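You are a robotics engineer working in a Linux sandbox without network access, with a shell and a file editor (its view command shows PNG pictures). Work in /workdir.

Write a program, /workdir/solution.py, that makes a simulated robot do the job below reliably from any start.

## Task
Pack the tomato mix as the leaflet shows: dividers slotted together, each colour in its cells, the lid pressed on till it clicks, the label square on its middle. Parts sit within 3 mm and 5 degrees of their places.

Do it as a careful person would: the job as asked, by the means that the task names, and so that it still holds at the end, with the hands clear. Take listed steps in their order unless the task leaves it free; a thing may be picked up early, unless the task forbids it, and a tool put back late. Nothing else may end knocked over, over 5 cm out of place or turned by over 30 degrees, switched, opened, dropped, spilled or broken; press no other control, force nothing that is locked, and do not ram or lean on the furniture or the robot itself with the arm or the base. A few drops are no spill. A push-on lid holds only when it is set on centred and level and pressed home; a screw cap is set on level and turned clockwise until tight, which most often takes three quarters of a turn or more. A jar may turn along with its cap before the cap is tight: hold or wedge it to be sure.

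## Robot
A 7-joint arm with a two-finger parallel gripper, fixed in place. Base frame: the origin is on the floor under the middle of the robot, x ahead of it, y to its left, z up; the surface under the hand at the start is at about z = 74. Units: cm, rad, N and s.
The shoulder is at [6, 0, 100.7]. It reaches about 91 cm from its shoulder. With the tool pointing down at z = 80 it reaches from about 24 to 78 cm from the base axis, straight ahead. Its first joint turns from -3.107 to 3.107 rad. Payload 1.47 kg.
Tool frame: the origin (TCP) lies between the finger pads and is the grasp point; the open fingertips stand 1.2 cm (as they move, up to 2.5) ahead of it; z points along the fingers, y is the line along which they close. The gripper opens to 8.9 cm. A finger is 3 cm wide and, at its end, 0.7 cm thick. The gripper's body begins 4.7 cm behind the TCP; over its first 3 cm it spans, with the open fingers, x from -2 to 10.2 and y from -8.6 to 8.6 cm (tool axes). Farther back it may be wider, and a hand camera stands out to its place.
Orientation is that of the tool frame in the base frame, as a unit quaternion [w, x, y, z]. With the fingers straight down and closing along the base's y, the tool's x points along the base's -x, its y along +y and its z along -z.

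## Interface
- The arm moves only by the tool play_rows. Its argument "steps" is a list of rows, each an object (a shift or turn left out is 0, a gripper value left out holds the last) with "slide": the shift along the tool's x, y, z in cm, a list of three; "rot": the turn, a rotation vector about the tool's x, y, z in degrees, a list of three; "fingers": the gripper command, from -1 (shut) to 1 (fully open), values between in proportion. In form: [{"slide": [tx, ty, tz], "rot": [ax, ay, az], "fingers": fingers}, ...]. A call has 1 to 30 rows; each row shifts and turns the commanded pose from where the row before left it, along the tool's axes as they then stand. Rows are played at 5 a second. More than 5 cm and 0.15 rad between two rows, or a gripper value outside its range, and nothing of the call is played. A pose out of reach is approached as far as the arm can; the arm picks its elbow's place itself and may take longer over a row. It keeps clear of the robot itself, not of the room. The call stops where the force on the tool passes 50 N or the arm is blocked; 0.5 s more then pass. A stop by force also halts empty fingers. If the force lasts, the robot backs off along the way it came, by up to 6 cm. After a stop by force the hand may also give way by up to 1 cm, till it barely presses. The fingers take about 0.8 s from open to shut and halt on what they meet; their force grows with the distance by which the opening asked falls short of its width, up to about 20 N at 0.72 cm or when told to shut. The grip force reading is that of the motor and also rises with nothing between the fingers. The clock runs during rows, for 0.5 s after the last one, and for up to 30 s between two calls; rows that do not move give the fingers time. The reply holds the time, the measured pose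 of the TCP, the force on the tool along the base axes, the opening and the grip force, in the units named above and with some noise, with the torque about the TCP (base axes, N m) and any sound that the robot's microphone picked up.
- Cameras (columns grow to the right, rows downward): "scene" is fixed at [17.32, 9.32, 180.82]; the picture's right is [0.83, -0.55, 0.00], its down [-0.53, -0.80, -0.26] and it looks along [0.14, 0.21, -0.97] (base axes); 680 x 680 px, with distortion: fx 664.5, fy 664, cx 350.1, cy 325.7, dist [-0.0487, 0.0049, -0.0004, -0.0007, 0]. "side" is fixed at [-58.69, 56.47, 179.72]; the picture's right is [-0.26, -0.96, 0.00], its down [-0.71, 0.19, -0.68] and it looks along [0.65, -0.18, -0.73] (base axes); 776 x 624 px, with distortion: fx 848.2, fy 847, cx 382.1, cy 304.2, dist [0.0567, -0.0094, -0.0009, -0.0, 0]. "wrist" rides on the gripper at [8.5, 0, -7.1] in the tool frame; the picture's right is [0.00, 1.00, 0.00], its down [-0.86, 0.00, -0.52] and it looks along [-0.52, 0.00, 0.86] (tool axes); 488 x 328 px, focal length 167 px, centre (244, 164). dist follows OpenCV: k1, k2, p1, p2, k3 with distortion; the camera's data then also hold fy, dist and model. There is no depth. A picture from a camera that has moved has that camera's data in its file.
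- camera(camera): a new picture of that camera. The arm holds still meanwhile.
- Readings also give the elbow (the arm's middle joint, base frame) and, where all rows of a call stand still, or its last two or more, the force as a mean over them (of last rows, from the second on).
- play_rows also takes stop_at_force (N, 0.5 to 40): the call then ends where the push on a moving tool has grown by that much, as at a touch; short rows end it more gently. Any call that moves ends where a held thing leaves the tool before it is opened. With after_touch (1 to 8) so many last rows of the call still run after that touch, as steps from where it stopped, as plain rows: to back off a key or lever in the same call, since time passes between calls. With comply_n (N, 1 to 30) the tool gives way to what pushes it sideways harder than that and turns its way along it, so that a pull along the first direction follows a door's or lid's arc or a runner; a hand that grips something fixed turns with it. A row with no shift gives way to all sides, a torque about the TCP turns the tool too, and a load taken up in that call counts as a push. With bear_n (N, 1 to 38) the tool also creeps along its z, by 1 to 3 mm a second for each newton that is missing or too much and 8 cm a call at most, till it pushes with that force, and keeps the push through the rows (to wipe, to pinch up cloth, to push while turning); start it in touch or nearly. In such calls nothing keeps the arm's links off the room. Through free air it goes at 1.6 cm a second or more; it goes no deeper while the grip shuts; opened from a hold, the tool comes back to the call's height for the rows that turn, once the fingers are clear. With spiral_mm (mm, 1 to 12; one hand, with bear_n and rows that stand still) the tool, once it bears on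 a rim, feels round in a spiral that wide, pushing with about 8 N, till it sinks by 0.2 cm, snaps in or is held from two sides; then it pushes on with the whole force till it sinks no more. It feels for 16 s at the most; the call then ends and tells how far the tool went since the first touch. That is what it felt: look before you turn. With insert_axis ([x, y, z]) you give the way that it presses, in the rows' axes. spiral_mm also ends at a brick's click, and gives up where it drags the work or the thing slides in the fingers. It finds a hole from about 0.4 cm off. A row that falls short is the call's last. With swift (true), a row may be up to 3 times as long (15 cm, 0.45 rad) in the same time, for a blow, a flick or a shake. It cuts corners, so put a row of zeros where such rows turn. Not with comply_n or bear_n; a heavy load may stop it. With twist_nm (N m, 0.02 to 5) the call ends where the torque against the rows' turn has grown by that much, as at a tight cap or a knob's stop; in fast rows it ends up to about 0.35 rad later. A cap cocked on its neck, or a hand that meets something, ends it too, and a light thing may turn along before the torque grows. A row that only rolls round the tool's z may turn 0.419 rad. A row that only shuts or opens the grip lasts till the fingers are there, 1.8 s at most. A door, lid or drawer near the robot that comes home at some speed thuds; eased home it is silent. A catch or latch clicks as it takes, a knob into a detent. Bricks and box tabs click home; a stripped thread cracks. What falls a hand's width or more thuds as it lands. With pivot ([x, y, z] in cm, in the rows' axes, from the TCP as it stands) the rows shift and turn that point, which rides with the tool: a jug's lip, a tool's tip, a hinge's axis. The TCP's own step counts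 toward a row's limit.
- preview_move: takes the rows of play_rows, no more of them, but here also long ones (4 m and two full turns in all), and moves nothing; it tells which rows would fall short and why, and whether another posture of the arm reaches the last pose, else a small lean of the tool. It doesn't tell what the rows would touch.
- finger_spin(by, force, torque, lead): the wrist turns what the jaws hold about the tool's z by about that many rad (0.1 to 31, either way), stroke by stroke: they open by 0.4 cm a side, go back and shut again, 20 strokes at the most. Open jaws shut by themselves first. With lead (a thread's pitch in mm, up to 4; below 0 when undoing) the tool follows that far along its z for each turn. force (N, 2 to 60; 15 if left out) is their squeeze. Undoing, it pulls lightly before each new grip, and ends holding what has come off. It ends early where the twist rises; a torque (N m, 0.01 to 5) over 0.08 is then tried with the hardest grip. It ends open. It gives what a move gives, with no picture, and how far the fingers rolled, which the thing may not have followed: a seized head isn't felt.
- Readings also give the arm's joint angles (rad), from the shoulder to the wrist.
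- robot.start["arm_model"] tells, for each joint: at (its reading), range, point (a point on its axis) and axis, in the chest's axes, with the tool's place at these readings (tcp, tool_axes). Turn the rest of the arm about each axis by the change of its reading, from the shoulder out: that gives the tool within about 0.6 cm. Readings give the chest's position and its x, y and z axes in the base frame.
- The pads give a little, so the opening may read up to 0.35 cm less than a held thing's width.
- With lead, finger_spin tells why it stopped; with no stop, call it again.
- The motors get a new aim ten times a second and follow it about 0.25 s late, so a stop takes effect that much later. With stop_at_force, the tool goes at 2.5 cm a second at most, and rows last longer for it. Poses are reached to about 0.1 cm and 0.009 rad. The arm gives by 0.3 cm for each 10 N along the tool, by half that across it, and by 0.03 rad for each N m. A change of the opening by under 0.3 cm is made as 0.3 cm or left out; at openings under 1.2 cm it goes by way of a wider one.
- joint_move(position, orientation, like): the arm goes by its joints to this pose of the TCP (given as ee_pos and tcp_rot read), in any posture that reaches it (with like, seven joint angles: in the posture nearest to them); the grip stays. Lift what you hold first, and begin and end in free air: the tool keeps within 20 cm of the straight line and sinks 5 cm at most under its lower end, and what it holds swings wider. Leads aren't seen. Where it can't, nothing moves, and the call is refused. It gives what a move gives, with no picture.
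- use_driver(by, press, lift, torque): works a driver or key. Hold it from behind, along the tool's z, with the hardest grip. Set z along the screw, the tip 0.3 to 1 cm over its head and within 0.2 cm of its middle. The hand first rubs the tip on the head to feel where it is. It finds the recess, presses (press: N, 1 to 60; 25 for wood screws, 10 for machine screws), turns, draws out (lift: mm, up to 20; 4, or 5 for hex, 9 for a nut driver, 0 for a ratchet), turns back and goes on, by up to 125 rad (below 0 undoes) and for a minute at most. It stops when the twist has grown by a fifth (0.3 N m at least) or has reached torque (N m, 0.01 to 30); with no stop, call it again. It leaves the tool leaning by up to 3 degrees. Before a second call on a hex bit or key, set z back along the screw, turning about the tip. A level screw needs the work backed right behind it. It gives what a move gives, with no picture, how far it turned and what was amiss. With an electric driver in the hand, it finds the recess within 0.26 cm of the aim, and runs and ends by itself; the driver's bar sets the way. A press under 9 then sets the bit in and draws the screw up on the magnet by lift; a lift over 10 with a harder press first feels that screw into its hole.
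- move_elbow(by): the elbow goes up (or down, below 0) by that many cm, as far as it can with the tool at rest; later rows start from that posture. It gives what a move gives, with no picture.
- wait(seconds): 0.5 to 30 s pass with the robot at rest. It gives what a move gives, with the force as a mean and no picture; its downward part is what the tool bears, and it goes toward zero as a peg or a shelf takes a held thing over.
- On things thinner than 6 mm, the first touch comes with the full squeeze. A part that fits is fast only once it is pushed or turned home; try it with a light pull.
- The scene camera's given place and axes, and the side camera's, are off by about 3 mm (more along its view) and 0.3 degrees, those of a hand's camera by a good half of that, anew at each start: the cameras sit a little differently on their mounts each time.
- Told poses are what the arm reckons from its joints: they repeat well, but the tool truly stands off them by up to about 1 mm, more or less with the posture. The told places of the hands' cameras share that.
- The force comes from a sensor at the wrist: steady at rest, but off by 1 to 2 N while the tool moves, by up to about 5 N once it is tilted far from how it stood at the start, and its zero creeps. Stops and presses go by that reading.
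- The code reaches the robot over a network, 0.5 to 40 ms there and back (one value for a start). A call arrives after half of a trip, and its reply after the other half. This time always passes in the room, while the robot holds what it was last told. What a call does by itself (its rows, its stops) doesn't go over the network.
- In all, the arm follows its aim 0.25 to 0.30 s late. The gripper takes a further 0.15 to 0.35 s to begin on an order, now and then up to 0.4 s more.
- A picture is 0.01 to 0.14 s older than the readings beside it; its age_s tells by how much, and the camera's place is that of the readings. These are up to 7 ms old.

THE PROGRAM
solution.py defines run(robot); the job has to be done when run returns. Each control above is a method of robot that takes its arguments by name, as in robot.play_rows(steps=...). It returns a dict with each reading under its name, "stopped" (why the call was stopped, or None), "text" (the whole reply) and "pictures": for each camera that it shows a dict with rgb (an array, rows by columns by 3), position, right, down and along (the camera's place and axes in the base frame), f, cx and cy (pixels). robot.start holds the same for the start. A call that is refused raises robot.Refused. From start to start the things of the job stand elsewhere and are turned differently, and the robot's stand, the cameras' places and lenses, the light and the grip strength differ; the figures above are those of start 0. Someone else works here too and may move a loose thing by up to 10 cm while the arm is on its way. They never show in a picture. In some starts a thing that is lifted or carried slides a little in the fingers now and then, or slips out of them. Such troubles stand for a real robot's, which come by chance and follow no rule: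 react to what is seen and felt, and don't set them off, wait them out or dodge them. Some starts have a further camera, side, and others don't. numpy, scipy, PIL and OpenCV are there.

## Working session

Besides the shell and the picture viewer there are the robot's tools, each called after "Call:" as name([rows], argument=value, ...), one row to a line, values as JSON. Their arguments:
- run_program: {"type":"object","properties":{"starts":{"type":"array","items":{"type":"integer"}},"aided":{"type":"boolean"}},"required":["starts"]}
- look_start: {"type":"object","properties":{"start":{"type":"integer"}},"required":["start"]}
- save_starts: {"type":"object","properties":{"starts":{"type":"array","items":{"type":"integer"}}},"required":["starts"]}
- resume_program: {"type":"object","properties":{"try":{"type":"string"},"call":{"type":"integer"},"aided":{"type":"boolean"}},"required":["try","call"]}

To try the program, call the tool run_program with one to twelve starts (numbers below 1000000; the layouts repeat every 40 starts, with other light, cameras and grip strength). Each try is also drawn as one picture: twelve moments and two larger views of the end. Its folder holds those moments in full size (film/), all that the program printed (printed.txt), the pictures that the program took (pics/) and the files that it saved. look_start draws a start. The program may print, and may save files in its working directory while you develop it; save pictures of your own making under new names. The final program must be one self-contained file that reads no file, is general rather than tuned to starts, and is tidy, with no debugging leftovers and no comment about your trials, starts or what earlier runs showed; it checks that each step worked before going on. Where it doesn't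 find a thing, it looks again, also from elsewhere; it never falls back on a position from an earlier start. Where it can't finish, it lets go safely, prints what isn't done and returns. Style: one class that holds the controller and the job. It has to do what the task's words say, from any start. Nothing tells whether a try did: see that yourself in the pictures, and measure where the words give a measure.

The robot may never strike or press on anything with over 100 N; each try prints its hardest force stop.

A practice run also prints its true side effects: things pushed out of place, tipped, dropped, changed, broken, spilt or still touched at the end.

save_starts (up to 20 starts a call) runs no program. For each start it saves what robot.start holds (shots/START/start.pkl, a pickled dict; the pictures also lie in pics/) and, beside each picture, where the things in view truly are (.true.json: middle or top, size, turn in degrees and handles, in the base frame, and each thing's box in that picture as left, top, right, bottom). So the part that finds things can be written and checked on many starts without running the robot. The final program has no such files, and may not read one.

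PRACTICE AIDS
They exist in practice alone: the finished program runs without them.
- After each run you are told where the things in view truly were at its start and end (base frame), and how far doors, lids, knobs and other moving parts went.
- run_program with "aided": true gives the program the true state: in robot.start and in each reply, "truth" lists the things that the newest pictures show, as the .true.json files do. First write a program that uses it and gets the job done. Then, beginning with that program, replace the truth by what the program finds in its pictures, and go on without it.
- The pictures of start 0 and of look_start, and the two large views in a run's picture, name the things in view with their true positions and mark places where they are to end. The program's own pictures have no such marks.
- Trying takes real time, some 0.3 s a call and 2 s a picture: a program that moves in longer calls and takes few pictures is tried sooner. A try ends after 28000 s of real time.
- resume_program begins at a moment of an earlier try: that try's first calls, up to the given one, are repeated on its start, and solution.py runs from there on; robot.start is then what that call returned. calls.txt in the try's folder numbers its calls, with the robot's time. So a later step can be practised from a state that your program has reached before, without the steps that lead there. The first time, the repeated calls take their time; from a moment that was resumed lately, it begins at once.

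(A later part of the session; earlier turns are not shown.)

```bash
cd /workdir; sed -n 1,380p src/d_job.py
```

```text
    # ---------------------------------------------------------------- looking round

    def look(self, camera='wrist'):
        self.read(self.robot.wait(seconds=0.5))
        self.aim = (self.p, self.R)
        return self.prepare(self.robot.camera(camera=camera)['pictures'][camera], camera, self.opening)

    def lookout(self, aside=0.0):
        """A high pose from which the wrist camera takes in much of the table."""
        heading = self.azimuth(self.centre) + aside
        return self.shoulder + 42 * unit(heading) + 8 * UP, hand(heading, 0.5 * unit(heading))

    def wide_views(self):
        """Pictures of the whole table: the last one from above, a fresh one, then the hand's own."""
        if self.overview is not None:
            yield self.overview
        away = self.azimuth(self.centre) - 1.4
        self.swing(self.shoulder + 33 * unit(away) + 5 * UP, hand(away))
        self.overview = self.look('scene')
        self.swing(*self.lookout())
        yield self.overview
        for aside in (0.0, -0.6, 0.6):
            self.go(self.lookout(aside))
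            yield self.look()

    def find(self, spot, viewpoint, fit, size):
        """Spots a part from afar and measures it from close by.
        Gives the last picture, the part's place and its heading."""
        outline = corners((-size[0] / 2, size[0] / 2), (-size[1] / 2, size[1] / 2), (0,))
        for wide in self.wide_views():
            for _ in range(2):
                part = spot(wide, self.on_punnet(0, 0, TABLE), 52)
                if part is None:
                    break
                self.blank(wide, self.placed(outline, [*part[0][:2], part[1]], part[0][2]))
                found = self.close_in(spot, viewpoint, fit, part)
                if found is not None:
                    return found
        raise RuntimeError('it is nowhere to be seen')

    def close_in(self, spot, viewpoint, fit, part):
        """Looks from viewpoint(place, heading), and follows the part if it has been moved."""
        for _ in range(4):
            try:
                pose = viewpoint(*part)
            except RuntimeError:
                return None
            self.travel(*pose, width=OPEN)
            pic = self.look()
            here = spot(pic, part[0], 1.5)
            exact = here and fit(pic, *here)
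            if exact and apart(exact[0], part[0]) < 1.5 and abs(wrap(exact[1] - part[1], np.pi)) < 0.12:
                return (pic, *exact)
            moved = exact or spot(pic, part[0], 12)
            if moved is None or not exact and apart(moved[0], part[0]) < 0.2:
                return None
            part = moved
        return None

    def survey(self, near):
        """Pictures from four sides of a spot, or of the nearest that is within easy reach."""
        near = at_height(near, TABLE + 2) - unit(self.azimuth(near)) * max(0, apart(near, self.shoulder) - 68)
        pics = []
        for twist in QUARTER * np.array([-1.5, -0.5, 0.5, 1.5]):
            self.travel(*self.pointing_at(near, 12.0, self.azimuth(near) + twist), width=OPEN)
            pics.append(self.look())
            self.hide_leaflet(pics[-1])
        return pics

    def search(self, spot, elsewhere):
        """Looks for a fallen part along its trail and then elsewhere. Gives what spot(pics, near) makes of it."""
        surveyed = []
        for near in self.trail[::-1] + elsewhere:
            if all(apart(near, other) > 6 for other in surveyed):
                surveyed.append(near)
                found = spot(self.survey(near), near)
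                if found is not None and apart(found[0], near) > 4:
                    found = spot(self.survey(found[0]), found[0])
                if found is not None:
                    self.trail.append(found[0])
                    return found
        return None

    def on_punnet(self, right, back, z):
        """The point so far to the right of and behind the punnet's middle."""
        heading = self.punnet[2]
        return at_height(self.punnet, z) + right * unit(heading) + back * unit(heading + QUARTER)

    def from_punnet(self, points):
        """How far points lie to the right of and behind the punnet's middle."""
        return (points - at_height(self.punnet, 0)) @ turn(UP * self.punnet[2])[:, :2]

    def hide_lookalikes(self, pic):
        """What is packed already, and the leaflet's drawings, must not pass for parts."""
        self.blank(pic, self.placed(corners((-10, 10), (-5.1, 5.1), (0, -4)), self.punnet, RIM))
        self.hide_leaflet(pic)

    def hide_leaflet(self, pic):
        if self.leaflet is not None:
            foot, heading = self.leaflet
            board = np.array([[side, up, up] for side in (-0.5, 0.5) for up in (0.04, 1)]) * LEAFLET
            self.blank(pic, foot + board @ turn(UP * heading).T)

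    def find_punnet(self):
        """Measures the punnet from four sides, which also shows how the wrist camera really sits."""
        self.mount_error = np.zeros(6)
        self.swing(*self.lookout())
        self.look()
        for wide in self.wide_views():
            found = self.spot_punnet(wide, self.centre, 40)
            if found is None:
                continue
            place = found[0]
            heading = self.easy(place, found[1] + QUARTER) - QUARTER
            pics = []
            for twist, z in ((0, 16), (QUARTER, 22), (QUARTER, 13), (np.pi, 16)):
                self.go((at_height(place, TABLE + z), hand(heading + twist)))
                pics.append(self.look())
            found = self.spot_punnet(pics[1], place, 10)
            if found is None:
                continue
            guess = [*found[0][:2], heading + wrap(found[1] - heading, np.pi)]
            x, share = self.fit_punnet(pics, self.fit_punnet(pics[1:2], guess)[0], calibrate=True)
            if share > 0.6:
                self.punnet, self.mount_error = x[:3], x[3:]
                self.leaflet = self.spot_leaflet(wide)
                return
        raise RuntimeError('the punnet is nowhere to be seen')

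    def follow_punnet(self, *pics):
        """The punnet has some play in its nest, so it is measured again before each placing."""
        x, share = self.fit_punnet(pics, self.punnet)
        if share > 0.5:
            self.punnet = x
        elif share < 0.25:
            self.punnet = None
            raise RuntimeError('the punnet is not where it was')

    # ---------------------------------------------------------------- dividers

    def divider_viewpoint(self, length, place, heading):
        """The pose that puts the wrist camera into a divider's plane, between its ends."""
        heading = self.easy(place, heading)
        back, height = (0.0, 8.4) if length == LONG else (5.0, 6.0)
        return self.in_plane(place - back * unit(heading), height, heading, place[2] + height - self.mount[2])[0]

    def take_divider(self, length):
        def spot(pic, near, radius):
            self.hide_lookalikes(pic)
            return self.spot_divider(pic, near, radius, length, RACKED)

        _, place, heading = self.find(spot, partial(self.divider_viewpoint, length),
                                      partial(self.fit_divider, length=length), (length, 2))
        heading = self.easy(place, heading)
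        self.slot = (place, heading)
        (p, R), upright = self.in_plane(place - UP * BITE[length], TIP, heading, RACKED - DIVIDER_HEIGHT + 0.4)
        self.pinch(p, R, 2.2, 0.0, (0.1, 0.6))
        self.hold(place, heading, upright)
        self.go(self.aim[0] + R @ upright[1].T @ UP * 5, step=1.5)

    def check_held_divider(self, pic, length):
        """Measures how the divider sits along the fingers by the end that the camera sees."""
        place, heading = self.held()
        way = unit(heading)
        beyond = (pic.origin - place) @ way > length / 2
        end = self.card_end(pic, place - UP * DIVIDER_HEIGHT * beyond, way, length / 2, 1.2)
        if end is None and not self.tries:
            raise RuntimeError('it does not sit right in the fingers')
        slid = 0.0 if end is None else end - length / 2 + 0.2 * beyond
        self.hold(place + way * slid * (1.0 if abs(slid) > 0.25 else 0.5), heading)

    def slot_heading(self, length):
        return self.easy(self.on_punnet(0, 0, 0), self.punnet[2] + QUARTER * (length == SHORT))

    def divider_is_in(self, length, right):
        heading, seat = self.slot_heading(length), self.on_punnet(right, 0, SEATED)
        self.travel(*self.divider_viewpoint(length, seat, heading), height=SEATED + 6, width=OPEN)
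        pic = self.look()
        self.follow_punnet(pic)
        seat = self.on_punnet(right, 0, SEATED)
        found = self.spot_divider(pic, seat, 1.0, length, SEATED, heading + np.radians([-4, -2, 0, 2, 4]))
        return found is not None and abs((found[0] - seat) @ unit(heading + QUARTER)) < 0.35

    def insert_divider(self, length, right):
        """Lowers the held divider between the punnet's ribs, feeling for them if it meets an edge."""
        heading, above = self.slot_heading(length), RIM + DIVIDER_HEIGHT
        self.travel(*self.carrying(self.on_punnet(right, 0, above + 1.5), heading), step=3.0)
        pic = self.look()
        self.follow_punnet(pic)
        self.check_held_divider(pic, length)
        heading += wrap(self.punnet[2] - heading, QUARTER)
        lowest = SEATED + 0.5 * (1 if length == SHORT else -1)
        for along, aside in ((0, 0), (-0.15, 0), (0.15, 0), (0, 0.15), (0, -0.15), (-0.3, 0), (0.3, 0)):
            top = self.on_punnet(right, 0, above + 0.4) + along * unit(heading) + aside * unit(heading + QUARTER)
            self.go(self.carrying(top, heading), step=1.0)
            self.lower(self.carrying(at_height(top, lowest), heading)[0][2])
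            if self.held()[0][2] < SEATED + 1.5:
                self.release(1.4)
                self.rise(2.2, step=1.0)
                return
            self.go(self.carrying(top, heading), step=1.0)
        raise RuntimeError('it does not go in')

    def set_divider(self, length, right):
        """Puts a divider in and presses it down, which also tells whether it is seated."""
        if not (self.tries and self.divider_is_in(length, right)):
            if not (self.tries and self.retrieve_divider(length)):
                self.take_divider(length)
            self.insert_divider(length, right)
        self.go((self.on_punnet(right, 0, SEATED + 1.8 + TIP), hand(self.slot_heading(length))), width=0.0)
        self.jaws(0.0)
        self.lower(SEATED + TIP - 0.5, step=0.3)
        if self.p[2] > SEATED + TIP + 0.3:
            raise RuntimeError('it stands too high')
        self.rise(2.0)
        if not self.divider_is_in(length, right):
            raise RuntimeError('it is not seen in its place')
        self.seated.append((length, right))

    # ---------------------------------------------------------------- a divider that has fallen

    def racked(self, middle, axes):
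        """Whether a divider stands in a slot of the rack."""
        place, heading = self.slot
        along, aside, up = (middle - place) @ turn(UP * heading)
        return (axes[2, 2] > 0.95 and abs(axes[:, 1] @ unit(heading)) < 0.1 and abs(up + DIVIDER_HEIGHT / 2) < 0.5
                and abs(along) < 4 and abs(aside) < 3.5 * RACK_PITCH and abs(wrap(aside, RACK_PITCH)) < 0.6)

    def spot_fallen_divider(self, length, pics, near):
        """The middle and axes of the divider that is neither seated nor waiting in the rack, or None."""
        def body(size, top, heading):
            box = corners((-size / 2 - 0.3, size / 2 + 0.3), (-0.3, 0.3), (0.2, -DIVIDER_HEIGHT))
            return self.placed(box, [*top[:2], heading], top[2])

        self.mark_card(pics)
        others = [body(size, self.on_punnet(right, 0, SEATED), self.slot_heading(size)) for size, right in self.seated]
        place, heading = self.slot
        for k in (-3, -2, -1, 1, 2, 3):
            top = place + k * RACK_PITCH * unit(heading + QUARTER)
            cover, size = self.card_cover(pics, (top - UP * DIVIDER_HEIGHT / 2)[None], turn(UP * heading)[None], SHORT)
            if cover > 0.25 * size:
                others.append(body(SHORT, top, heading))
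        for pic, other in product(pics, others):
            self.blank(pic, other)
        self.mark_card(pics)
        found = self.fit_card(pics, near, length)
        return found and (found[0], self.top_edge_up(pics, *found, length))

    def pinch_fallen(self, middle, R, length, flat):
        """Pinches a fallen divider by its edges or its faces, wherever along it the fingers have room.
        Gives how far from its middle that is along the tool's x, or None."""
        width, squeeze, holds = (4.0, 2.7, (2.8, 3.3)) if flat else (1.8, 0.0, (0.1, 0.6))
        beyond = 0.6 if flat else 1.2 - DIVIDER_HEIGHT / 2
        offsets = (length / 2 - 0.6) * np.array([0, 0.4, -0.4, 0.9, -0.9])
        for along in np.roll(offsets, 1 - self.tries):
            p = middle + R[:, 0] * along - R[:, 2] * (self.tip(width) - beyond)
            self.travel(p - R[:, 2] * 4.5, R, height=RIM + 5, width=width)
            self.jaws(width)
            self.go(p, step=0.25, touch=3.0)
            if (p - self.p) @ R[:, 2] < 0.9 and holds[0] < self.jaws(squeeze) < holds[1]:
                self.taken_at = (self.aim[0], R, width)
                self.hold(middle, 0.0)
                self.rise(5.0, step=1.0)
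                if self.opening < holds[0]:
                    self.release(width)
                    raise RuntimeError('it slipped out of the fingers')
                return along
            self.jaws(width)
            self.go(p - R[:, 2] * 4.5)
        return None

    def drag_clear(self, middle, axes):
        """Slides a flat divider away from the nearest wall: in turn by its face and with the fingers astride it."""
        right, back = self.from_punnet(middle)
        offset = middle - min(self.punnet, self.slot[0], key=partial(apart, middle))
        if abs(right) < PUNNET[0] / 2 and abs(back) < PUNNET[1] / 2 or back < -STAND - 2:
            offset = -offset
        way, width = unit(heading_of(axes[:, 2])), 0.0 if self.tries % 2 else 4.0
        self.travel(middle + UP * (TIP + 4.5), hand(self.easy(middle, heading_of(axes[:, 0]))), width=width)
        self.jaws(width)
        self.lower(middle[2] + TIP - 1.0, force=3.0)
        rows = [{'slide': (0.25 * np.sign(way @ offset) * way @ self.R).tolist()}] * 12
        self.read(self.robot.play_rows(steps=rows, bear_n=4, comply_n=8))
        self.aim = (self.p, self.R)
        self.rise(5.0)

    def scoop_corner(self):
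        """A corner of the punnet that the hand can come at sideways: its point, and the heading into it."""
        for back, right in product((-1, 1), (1, -1)):
            apex = self.on_punnet(right * PUNNET[0] / 2, back * PUNNET[1] / 2, RIM)
            heading = self.punnet[2] + np.arctan2(-back, -right)
            if all(self.reaches(apex - unit(heading) * out + UP * up, sideways(heading, SCOOP))
                   for out, up in ((2, 1), (6, 6))):
                return apex, heading
        raise RuntimeError('no corner of the punnet is in reach')

    def scoop_divider(self, edge, heading):
        """Slips a finger under the top edge of a divider that lies level, tips it up and takes it by its faces."""
        R = sideways(heading, SCOOP)
        under = R[:, 1] * -np.sign(R[2, 1])

        def pose(inward, up, width=2.0):
            return edge + unit(heading) * inward + UP * up - R[:, 2] * TIP - under * width / 2, R

        self.travel(*pose(-2.0, 1.0), width=2.0)
        self.go(pose(-0.8, -0.95), pose(0.6, -0.95), step=0.5)
        self.go(pose(0.6, -0.5), pose(0.7, 0.15), pose(1.0, 0.85), pose(1.35, 1.2), step=0.25)
        for width in (1.3, 0.0):
            self.go(pose(1.35, 1.2, max(width, 0.4)), width=width)
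        self.rise(3.0, step=1.0)
        if not 0.1 < self.opening < 0.6:
            raise RuntimeError('the fingers missed it')
        self.hold(edge, 0.0)

    def stand_divider(self, length, along):
        """Stands the divider on the table before the punnet and takes it anew, level and by its middle."""
        top = self.on_punnet(0, -STAND, TABLE + DIVIDER_HEIGHT)
        heading = self.easy(top, self.punnet[2])
        p, R = top + UP * (TIP - BITE[length]), hand(heading)
        self.taken_at = (p, R, 1.4)
        self.travel(p + unit(heading) * along + UP * 2.5, R, step=2.0)
        self.lower(p[2] - 0.8)
        self.release(1.3)
        self.go(p, step=0.5)
        if not 0.1 < self.jaws(0.0) < 0.6:
            raise RuntimeError('the fingers missed it')
        self.hold(top, heading)
        self.rise(5.0, step=1.5)

    def turn_up_divider(self, along, top_side):
        """Lays a divider held by its edges over a corner of the punnet, where a finger gets under its top edge."""
        apex, inward = self.scoop_corner()
        edge = apex - 0.8 * unit(inward)
        R = hand(inward - QUARTER * top_side)
        self.travel(edge + unit(inward) * DIVIDER_HEIGHT / 2 + R[:, 0] * along + UP * (TIP + 1.5), R, step=2.0)
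        self.lower(RIM + TIP - 0.5, force=2.5)
        self.release(3.8)
        self.rise(3.0, step=1.0)
        self.scoop_divider(edge, inward)

    def topple_divider(self, along):
        """Lets a divider held upside down fall flat on the table."""
        R = sideways(self.punnet[2] + QUARTER, QUARTER - SCOOP)
        p = self.on_punnet(0, -STAND + 1.5, TABLE) + R[:, 0] * along - R[:, 2] * (TIP + 1.8)
        self.travel(p + UP * 1.5, R, step=2.0)
        self.lower(p[2] - 0.3, force=2.5)
        self.release(1.8)
        self.go(self.aim[0] - R[:, 2] * 2.5, step=0.5)

    def retrieve_divider(self, length):
        """Takes up a divider that has fallen, however it lies, and tells whether there was one."""
        middle = self.on_punnet(0, 0, 0)
        found = self.slot and self.search(partial(self.spot_fallen_divider, length),
                                          [(self.slot[0] + middle) / 2, middle, self.slot[0]])
        if found is None or self.racked(*found):
            return False
        middle, axes = found
        flat = abs(axes[2, 1]) > abs(axes[2, 2])
        down = axes[:, 1 if flat else 2] * -np.sign(axes[2, 1 if flat else 2])
        x = axes[:, 0] * np.sign(axes[:, 0] @ unit(self.azimuth(middle)))
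        R = hand(heading_of(x)) if flat and down[2] < -0.985 else np.column_stack([x, np.cross(down, x), down])
        along = self.pinch_fallen(middle, R, length, flat)
        if along is None:
            if flat:
                self.drag_clear(middle, axes)
            raise RuntimeError('the fingers find no room round it')
        if flat:
            self.turn_up_divider(along, np.sign(R[:, 1] @ axes[:, 2]))
        elif axes[2, 2] < 0:
            self.topple_divider(along)
            raise RuntimeError('it stood upside down')
        self.stand_divider(length, 0.0 if flat else along)
        return True

    # ---------------------------------------------------------------- tomatoes

    def lift_tomato(self, place, others):
        """Picks a tomato up, with the fingers turned to come down clear of the others and of the punnet."""
        def room(heading):
```

```bash
cd /workdir; sed -n 381,730p src/d_job.py; cat src/e_run.py
```

```text
            pads = self.placed(corners((-1.3, 0, 1.3), (-3.3, 3.3), (0,)), [*place[:2], heading], 0)
            gaps = [apart(pad, other) - TOMATO for pad in pads for other in others if apart(other, place) > 2]
            if place[2] < RIM:
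                gaps += list(np.max(np.abs(self.from_punnet(pads)) - np.array(PUNNET[:2]) / 2, 1) - 0.8)
            return min(gaps + [0.6])

        heading = max(self.azimuth(place) + np.radians([0, 30, -30, 60, -60, 90]), key=room)
        self.pinch(*self.pointing_at(place - UP * 0.3, TIP, heading), 5.4, 3.03, (3.1, 3.9))
        self.hold(place, heading)
        self.rise(5.5, step=1.5)

    def take_tomato(self, colour):
        def spot(pic, near, radius):
            self.hide_lookalikes(pic)
            places = [place for place, seen in self.spot_tomatoes(pic, near, radius, IN_TRAY) if seen == colour]
            return (min(places, key=partial(apart, near)), 0.0) if places else None

        def viewpoint(place, _):
            return self.pointing_at(place - 3 * unit(self.azimuth(place)), 9.0, self.azimuth(place))

        def fit(pic, place, _):
            exact = self.fit_tomato(pic, place)
            return None if exact is None else (exact, 0.0)

        pic, place, _ = self.find(spot, viewpoint, fit, (4.4, 4.4))
        self.lift_tomato(place, [other for other, _ in self.spot_tomatoes(pic, place, 8, IN_TRAY)])

    def retrieve_tomato(self, colour):
        """Takes up a tomato that has fallen, and tells whether there was one."""
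        def cell_colour(place):
            right, back = self.from_punnet(place)
            row, column = int(np.floor(back / PITCH + 1)), int(np.floor(right / PITCH + 2))
            return PLAN[row][column] if 0 <= row < 2 and 0 <= column < 4 and place[2] < IN_CELL + 1.2 else None

        def spot(pics, near):
            places = [place for place in self.locate_tomatoes(pics, near, colour) if cell_colour(place) != colour]
            others = [other for other, _ in self.spot_tomatoes(pics[1], near, 14, IN_TRAY)]
            return (min(places, key=partial(apart, near)), others) if places else None

        found = self.search(spot, [self.on_punnet(0, 0, 0)])
        if found is None:
            return False
        place, others = found
        if cell_colour(place) is not None:
            raise RuntimeError('it lies in a wrong cell, where the fingers have no room')
        self.lift_tomato(place, others)
        return True

    def tomato_is_in(self, colour, right, back):
        heading = self.punnet[2] + QUARTER
        self.travel(self.on_punnet(right, back - 5.5, CLEAR - 1), hand(heading), height=CLEAR - 3, width=OPEN)
        cell = self.on_punnet(right, back, IN_CELL)
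        return any(seen == colour and apart(place, cell) < 1.2
                   for place, seen in self.spot_tomatoes(self.look(), cell, 3, IN_CELL))

    def pack_tomato(self, row, column):
        """Lets a tomato down into its cell, with the fingertips just over the cell's walls."""
        colour, right, back = PLAN[row][column], PITCH * (column - 1.5), PITCH * (row - 0.5)
        if self.tries and self.tomato_is_in(colour, right, back):
            return
        if not (self.tries and self.retrieve_tomato(colour)):
            self.take_tomato(colour)
        heading = self.punnet[2] + QUARTER
        self.travel(*self.carrying(self.on_punnet(right, back, RIM + 3), heading), height=RIM + 5, step=3.0)
        pic = self.look()
        self.follow_punnet(pic)
        place, held_heading = self.held()
        exact = self.fit_tomato(pic, place, self.R.T[:2])
        if exact is not None:
            if self.colour_at(pic, exact) != colour:
                raise RuntimeError('the fingers hold one of another colour')
            self.hold(place + self.R[:, 0] * ((exact - place) @ self.R[:, 0]), held_heading)
        p, R = self.carrying(self.on_punnet(right, back, RIM + 1.5), heading)
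        self.go((p, R), step=1.0)
        wall = SEATED if 0 < column < len(PLAN[row]) - 1 else RIM
        tips = corners((-TIP_HALF, TIP_HALF), (-2.7, 2.7), (TIP,)) @ R.T
        self.lower(wall + 0.15 - tips[:, 2].min(), force=3.0, step=0.3)
        self.release(4.0)
        self.rise(3.0, step=1.5)
        if not self.tomato_is_in(colour, right, back):
            raise RuntimeError('it is not seen in its cell')

    # ---------------------------------------------------------------- the lid

    def lid_grip(self, place, heading, tilt):
        """The most upright, central and square pinch of the lid's raised middle that is in reach."""
        inward = -np.sign(wrap(heading - self.azimuth(place)))
        options = product((0, 10, 20, 30, 38, 45, 50), (0, 2, 4), (0, 10, 20, 28, 35))
        for lean, offset, skew in sorted(options, key=lambda o: o[0] / 10 + 0.8 * o[1] + (o[2] / 10) ** 2):
            way, slope = heading + inward * np.radians(skew), np.sin(np.radians(lean))
            R = tilt @ hand(way, unit(way) * np.radians(lean))
            tips = place + tilt @ (slope * unit(way) - offset * unit(heading) + UP * 1.1 * (1 + slope))
            p = tips - R[:, 2] * self.tip(BOSS)
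            if self.reaches(p + UP * 3.5, R, 0.4):
                return p, R, 6.8 + 2.1 * min(1, skew / 25), lean <= 20 and not (offset or skew)
        raise RuntimeError('it is out of reach')

    def check_held_lid(self, pic):
        """Measures how far the lid has slid along the fingers."""
        place, heading = self.held()
        shifts = np.linspace(-7, 7, 281)
        merit = self.lid_merit([pic], min(1.0, self.opening / BOSS))
        match = merit(place + np.outer(shifts, unit(heading)), np.tile(turn(UP * heading), (len(shifts), 1, 1)))
        shift = shifts[np.argmax(match - 0.02 * np.abs(shifts))]
        if abs(shift) > 0.45:
            self.hold(place + unit(heading) * shift, heading)
        return abs(shift)

    def lift_lid(self, place, heading, tilt=LEVEL):
        """Picks the lid up and tells whether the grip is square enough to press it on with."""
        heading = self.easy(place, heading)
        p, R, width, square = self.lid_grip(place, heading, tilt)
        squeeze = 4.45 if width < 7 else 4.7
        self.pinch(p, R, width, squeeze, (squeeze + 0.03, 6.5))
        self.trail.append(place)
        self.hold(place, heading, (place + (self.aim[0] - place) @ tilt, tilt.T @ R))
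        self.go(self.aim[0] + UP * 1.5, self.carrying(place + UP * 3 - unit(self.azimuth(place)), heading), step=1.0)
        return self.check_held_lid(self.look()) < 1.5 and square

    def retrieve_lid(self):
        """Takes up a lid that has fallen and lies on something, and tells whether there was one."""
        found = self.trail and self.search(self.fit_fallen_lid, [self.on_punnet(8, 5, 0), self.on_punnet(0, 0, 0)])
        if not found or found[0][2] < TABLE + 0.3:
            return False
        R = found[1] * [1, -1, -1]
        heading = unhand(R)[0]
        self.lift_lid(found[0], heading, R @ hand(heading).T)
        return True

    def rest_lid(self):
        """Lays the held lid across the punnet, from where it can be taken square."""
        heading = self.easy(self.on_punnet(0, 0, 0), self.punnet[2] + QUARTER)
        self.go(self.carrying(self.on_punnet(0, 0, RIM + 2), heading), step=3.0)
        self.lower(self.aim[0][2] - 3, force=2.5, step=0.3)
        self.lid_rest = (self.on_punnet(0, 0, RIM), heading)
        self.release(OPEN)

    def take_lid(self):
        """Takes the lid. One that is only just in reach is rested across the punnet and taken anew."""
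        def spot(pic, near, radius):
            self.hide_lookalikes(pic)
            return self.spot_lid(pic, near, radius, TABLE, np.radians(np.arange(0, 180, 4)))

        def viewpoint(place, heading):
            near = apart(place, self.shoulder) < 68
            return self.pointing_at(place, 18.0, self.easy(place, heading) if near else self.azimuth(place))

        if self.lid_rest is None:
            square = (not self.retrieve_lid()
                      and self.lift_lid(*self.find(spot, viewpoint, self.fit_lid, (LID[0] + 3, LID[1] + 3))[1:]))
            place, heading = self.held()
            right, back = self.from_punnet(place)
            self.go(self.carrying(at_height(place, RIM + 2.2) - 2 * unit(self.azimuth(place)), heading),
                    self.carrying(self.on_punnet(0.8 * right, 0.35 * back, RIM + 2.2), heading), step=3.0)
            if square:
                return
            self.rest_lid()
        place, heading = self.lid_rest
        self.travel(at_height(place, RIM + 13), hand(heading), width=OPEN)
        self.lid_rest = None
        found = self.fit_lid(self.look(), place, heading)
        if found is None:
            raise RuntimeError('it is not seen on the punnet')
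        self.lift_lid(*found)

    def close_punnet(self):
        """Lowers the lid where its wall goes down deepest over the rim, then presses till it clicks."""
        self.take_lid()
        heading = self.easy(self.on_punnet(0, 0, 0), self.punnet[2])
        self.go(self.carrying(self.on_punnet(0, 0, RIM + 2), heading), step=3.0)
        pic = self.look()
        self.follow_punnet(pic)
        self.check_held_lid(pic)
        heading += wrap(self.punnet[2] - heading, np.pi)

        def feel(right, back):
            self.go(at_height(self.aim[0], self.aim[0][2] + RIM + 0.5 - self.held()[0][2]),
                    self.carrying(self.on_punnet(right, back, RIM + 0.5), heading), step=1.0)
            if not self.lower(self.aim[0][2] - 2, force=3.0):
                self.release(6.8)
                raise RuntimeError('it is not in the fingers')
            return self.held()[0][2]

        self.sounds, heights = '', {}
        for offset in ((0, 0), (0.25, 0), (-0.25, 0), (0, 0.2), (0, -0.2), (0.5, 0), (-0.5, 0)):
            heights[offset] = feel(*offset)
            if heights[offset] < RIM - 0.3:
                break
        else:
            feel(*min(heights, key=heights.get))
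        self.go(self.aim[0] - UP * 2, step=0.1, touch=22)
        if 'snap' not in self.sounds:
            self.rise(2.5, step=1.0)
            self.rest_lid()
            raise RuntimeError('it does not click')
        self.release(6.8)
        self.rise(6.0)

    # ---------------------------------------------------------------- the label

    def label_grip(self, hinge, heading):
        """A sideways pinch of the label's free end: the pose, a pose before it and its posture."""
        best = (np.inf,)
        for skew, pitch in np.radians([(0, 20), (0, 10), (0, 30), (10, 15), (20, 10), (30, 10)]):
            R = sideways(heading + skew * np.sign(wrap(self.azimuth(hinge) - heading)), pitch)
            p = hinge - R[:, 2] * (TIP + 0.25 + TIP_HALF * np.sin(skew))
            before = p - 5 * unit(heading) + 8 * UP
            toward = self.azimuth(p - R[:, 2] * 27)
            for elbow, forearm in product((0, 0.4, 0.8, 1.2, -0.4), (0, 1.2, -1.2)):
                seed = [toward - elbow / 2, 0.4, elbow, 1.7, forearm, 0.6, -QUARTER - forearm]
                q = self.inverse(p + 0.7 * unit(toward), R, seed)
                posture = None if q is None else self.inverse(before, R, q)
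                if posture is None:
                    continue
                joints = self.forward(posture)[2]
                links = np.r_[np.linspace(joints[1], joints[3], 6), np.linspace(joints[3], joints[5], 6)]
                cost = (max(abs(elbow), 3 * elbow - 1.6) + 2 * np.abs(posture - q).max()
                        + max(0, 15 - min(apart(point, MAST) for point in links))
                        + 2 * max(0, TABLE + 8.5 - self.forward(q)[2][5, 2])
                        + 3 * max(0, 0.35 - abs(q[5])) + 2 * max(0, np.abs(q[[4, 6]]).max() - 2.3))
                if cost < best[0]:
                    best = (cost, p, R, before, posture)
            if best[0] < 3:
                break
        if len(best) == 1:
            raise RuntimeError('it is out of reach')
        return best[1:]

    def take_label(self):
        """Pinches the label's free end and peels it off. Notes the hinge at which its held part
        bends and that part's axes, both in the tool's frame."""
        def spot(pic, near, radius):
            return self.spot_label(pic, near, radius, DISPENSED, self.punnet[2] + np.radians(np.arange(-70, 71, 7)))

        def viewpoint(place, _):
            return self.pointing_at(place, 9.0, self.azimuth(place))

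        _, place, heading = self.find(spot, viewpoint, self.fit_label, (7, 5))
        way = unit(heading + QUARTER)
        hinge = place - HINGE * way + UP * 0.05
        p, R, before, posture = self.label_grip(hinge, heading + QUARTER)
        self.go(self.aim[0] + 6 * (UP - unit(self.azimuth(place))), width=2.8)
        self.swing(before, R, posture)
        found = spot(self.look(), place, 12)
        if found is None or apart(found[0], place) > 1.0:
            raise RuntimeError('it is no longer where it was')
        self.go((p - R[:, 2] * 2.5, R), step=2.0)
        self.go((p, R), step=0.6)
        self.jaws(0.0)
        dipped = turn(unit(heading) * np.arcsin(R[2, 2])) @ turn(UP * heading)
        self.label = R.T @ (hinge - p), R.T @ dipped
        for degrees in (1.5, 3.0, 5.0):
            roll = turn(way * np.radians(degrees))
            self.go((hinge + UP * 0.04 * degrees + roll @ (p - hinge), roll @ R), step=0.3)
        self.go((p + 2 * UP - 0.5 * way, R), step=0.5)
        self.go(before + 4 * UP, step=2.0)
        if spot(self.look(), place, 2) is not None:
            self.label = None
            raise RuntimeError('it stayed on the dispenser')

    def lay_label(self, hinge, axes):
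        """Lays the label's free part on the lid, rolls the held part down and slips the fingers off it."""
        def pose(back, height, pitch, width=0.0):
            R = turn(UP * self.punnet[2]) @ turn([-np.radians(pitch), 0, 0]) @ axes.T
            return self.on_punnet(right, back - HINGE, CLOSED + height) - R @ hinge + R[:, 1] * width / 2, R

        right = 0.0
        self.swing(*pose(0, 11, 90))
        self.go(pose(1.6, 3, 65))
        self.go(pose(0.65, 1.8, 65), pose(0.1, 0.8, 70), step=0.6)
        pic = self.look()
        off, (rim, share) = self.fit_bent_label(pic), self.fit_punnet([pic], self.punnet)
        if off is not None and share > 0.3:
            right = 0.8 * (self.from_punnet(at_height(rim, 0))[0] - off[0])
        self.go(pose(0.1, 0.8, 70), step=0.3)
        self.go(pose(0, 0.2, 90), pose(0, 0.2, 100), step=0.6)
        self.go(pose(0, 0.0, 100), step=0.1)
        self.label = None
        for width in (0.6, 1.2, 1.8):
            self.go(pose(0, 0.1, 100, width), width=width)
        self.go(pose(0, -0.25, 100, 1.8), step=0.15)
        self.go(pose(0, 0.2, 100, 1.8), pose(-1.6, 0.2, 100, 1.8), step=0.3)
        self.rise(3.0, step=1.0)

    def label_on_lid(self):
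        """The label's place and heading on the lid, or None."""
        self.travel(self.on_punnet(0, -3, CLOSED + 9), hand(self.punnet[2] + QUARTER), width=OPEN)
        pic = self.look()
        found = self.spot_label(pic, self.on_punnet(0, 0, CLOSED), 4, CLOSED,
                                self.punnet[2] + np.radians(np.arange(-28, 29, 7)))
        return found and self.fit_label(pic, *found)

    def stick_label(self):
        """Measures the shut punnet from both ends, lays the label on and presses it down."""
        if self.label is None and not (self.tries and self.label_on_lid()):
            pics = []
            for twist in (0, np.pi):
                self.travel(self.on_punnet(0, 0, CLOSED + 10), hand(self.punnet[2] + twist), width=OPEN)
                pics.append(self.look())
            self.follow_punnet(*pics)
            self.take_label()
        if self.label is not None:
            self.lay_label(*self.label)
        self.jaws(0.0)
        for back in (1.4, 0.0, -1.4):
            self.go((self.on_punnet(0, back, CLOSED + TIP + 0.8), hand(self.punnet[2])), step=2.0)
            self.lower(CLOSED + TIP - 0.8, force=5.0)
            self.rise(0.8)
        found = self.label_on_lid()
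        if found is None:
            raise RuntimeError('it is not seen on the lid')
        if apart(found[0], self.punnet) > 0.4 or abs(found[1] - self.punnet[2]) > np.radians(5):
            raise RuntimeError('it is not square on the middle of the lid')

    # ---------------------------------------------------------------- the job

    def attempt(self, name, step):
        """Runs a step till it works, with a fresh look at the table after each mishap."""
        self.trail = []
        for self.tries in range(9):
            try:
                if self.punnet is None:
                    self.find_punnet()
                step()
                return True
            except (RuntimeError, self.robot.Refused) as mishap:
                print(f'{name}: {mishap}')
            self.overview = None
            try:
                self.let_go()
            except (RuntimeError, self.robot.Refused) as mishap:
                print(f'letting go: {mishap}')
        return False

    def run(self):
        steps = [('long divider', partial(self.set_divider, LONG, 0.0))]
        steps += [(f'short divider {k + 1}', partial(self.set_divider, SHORT, PITCH * (k - 1))) for k in range(3)]
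        steps += [(f'{colour} tomato in row {row + 1}', partial(self.pack_tomato, row, column))
                  for row, colours in enumerate(PLAN) for column, colour in enumerate(colours)]
        steps += [('lid', self.close_punnet), ('label', self.stick_label)]
        for k, (name, step) in enumerate(steps):
            if not self.attempt(name, step):
                print('Not done:', ', '.join(name for name, _ in steps[k:]))
                return
        print('The tomato mix is packed.')


def run(robot):
    Packer(robot).run()
```

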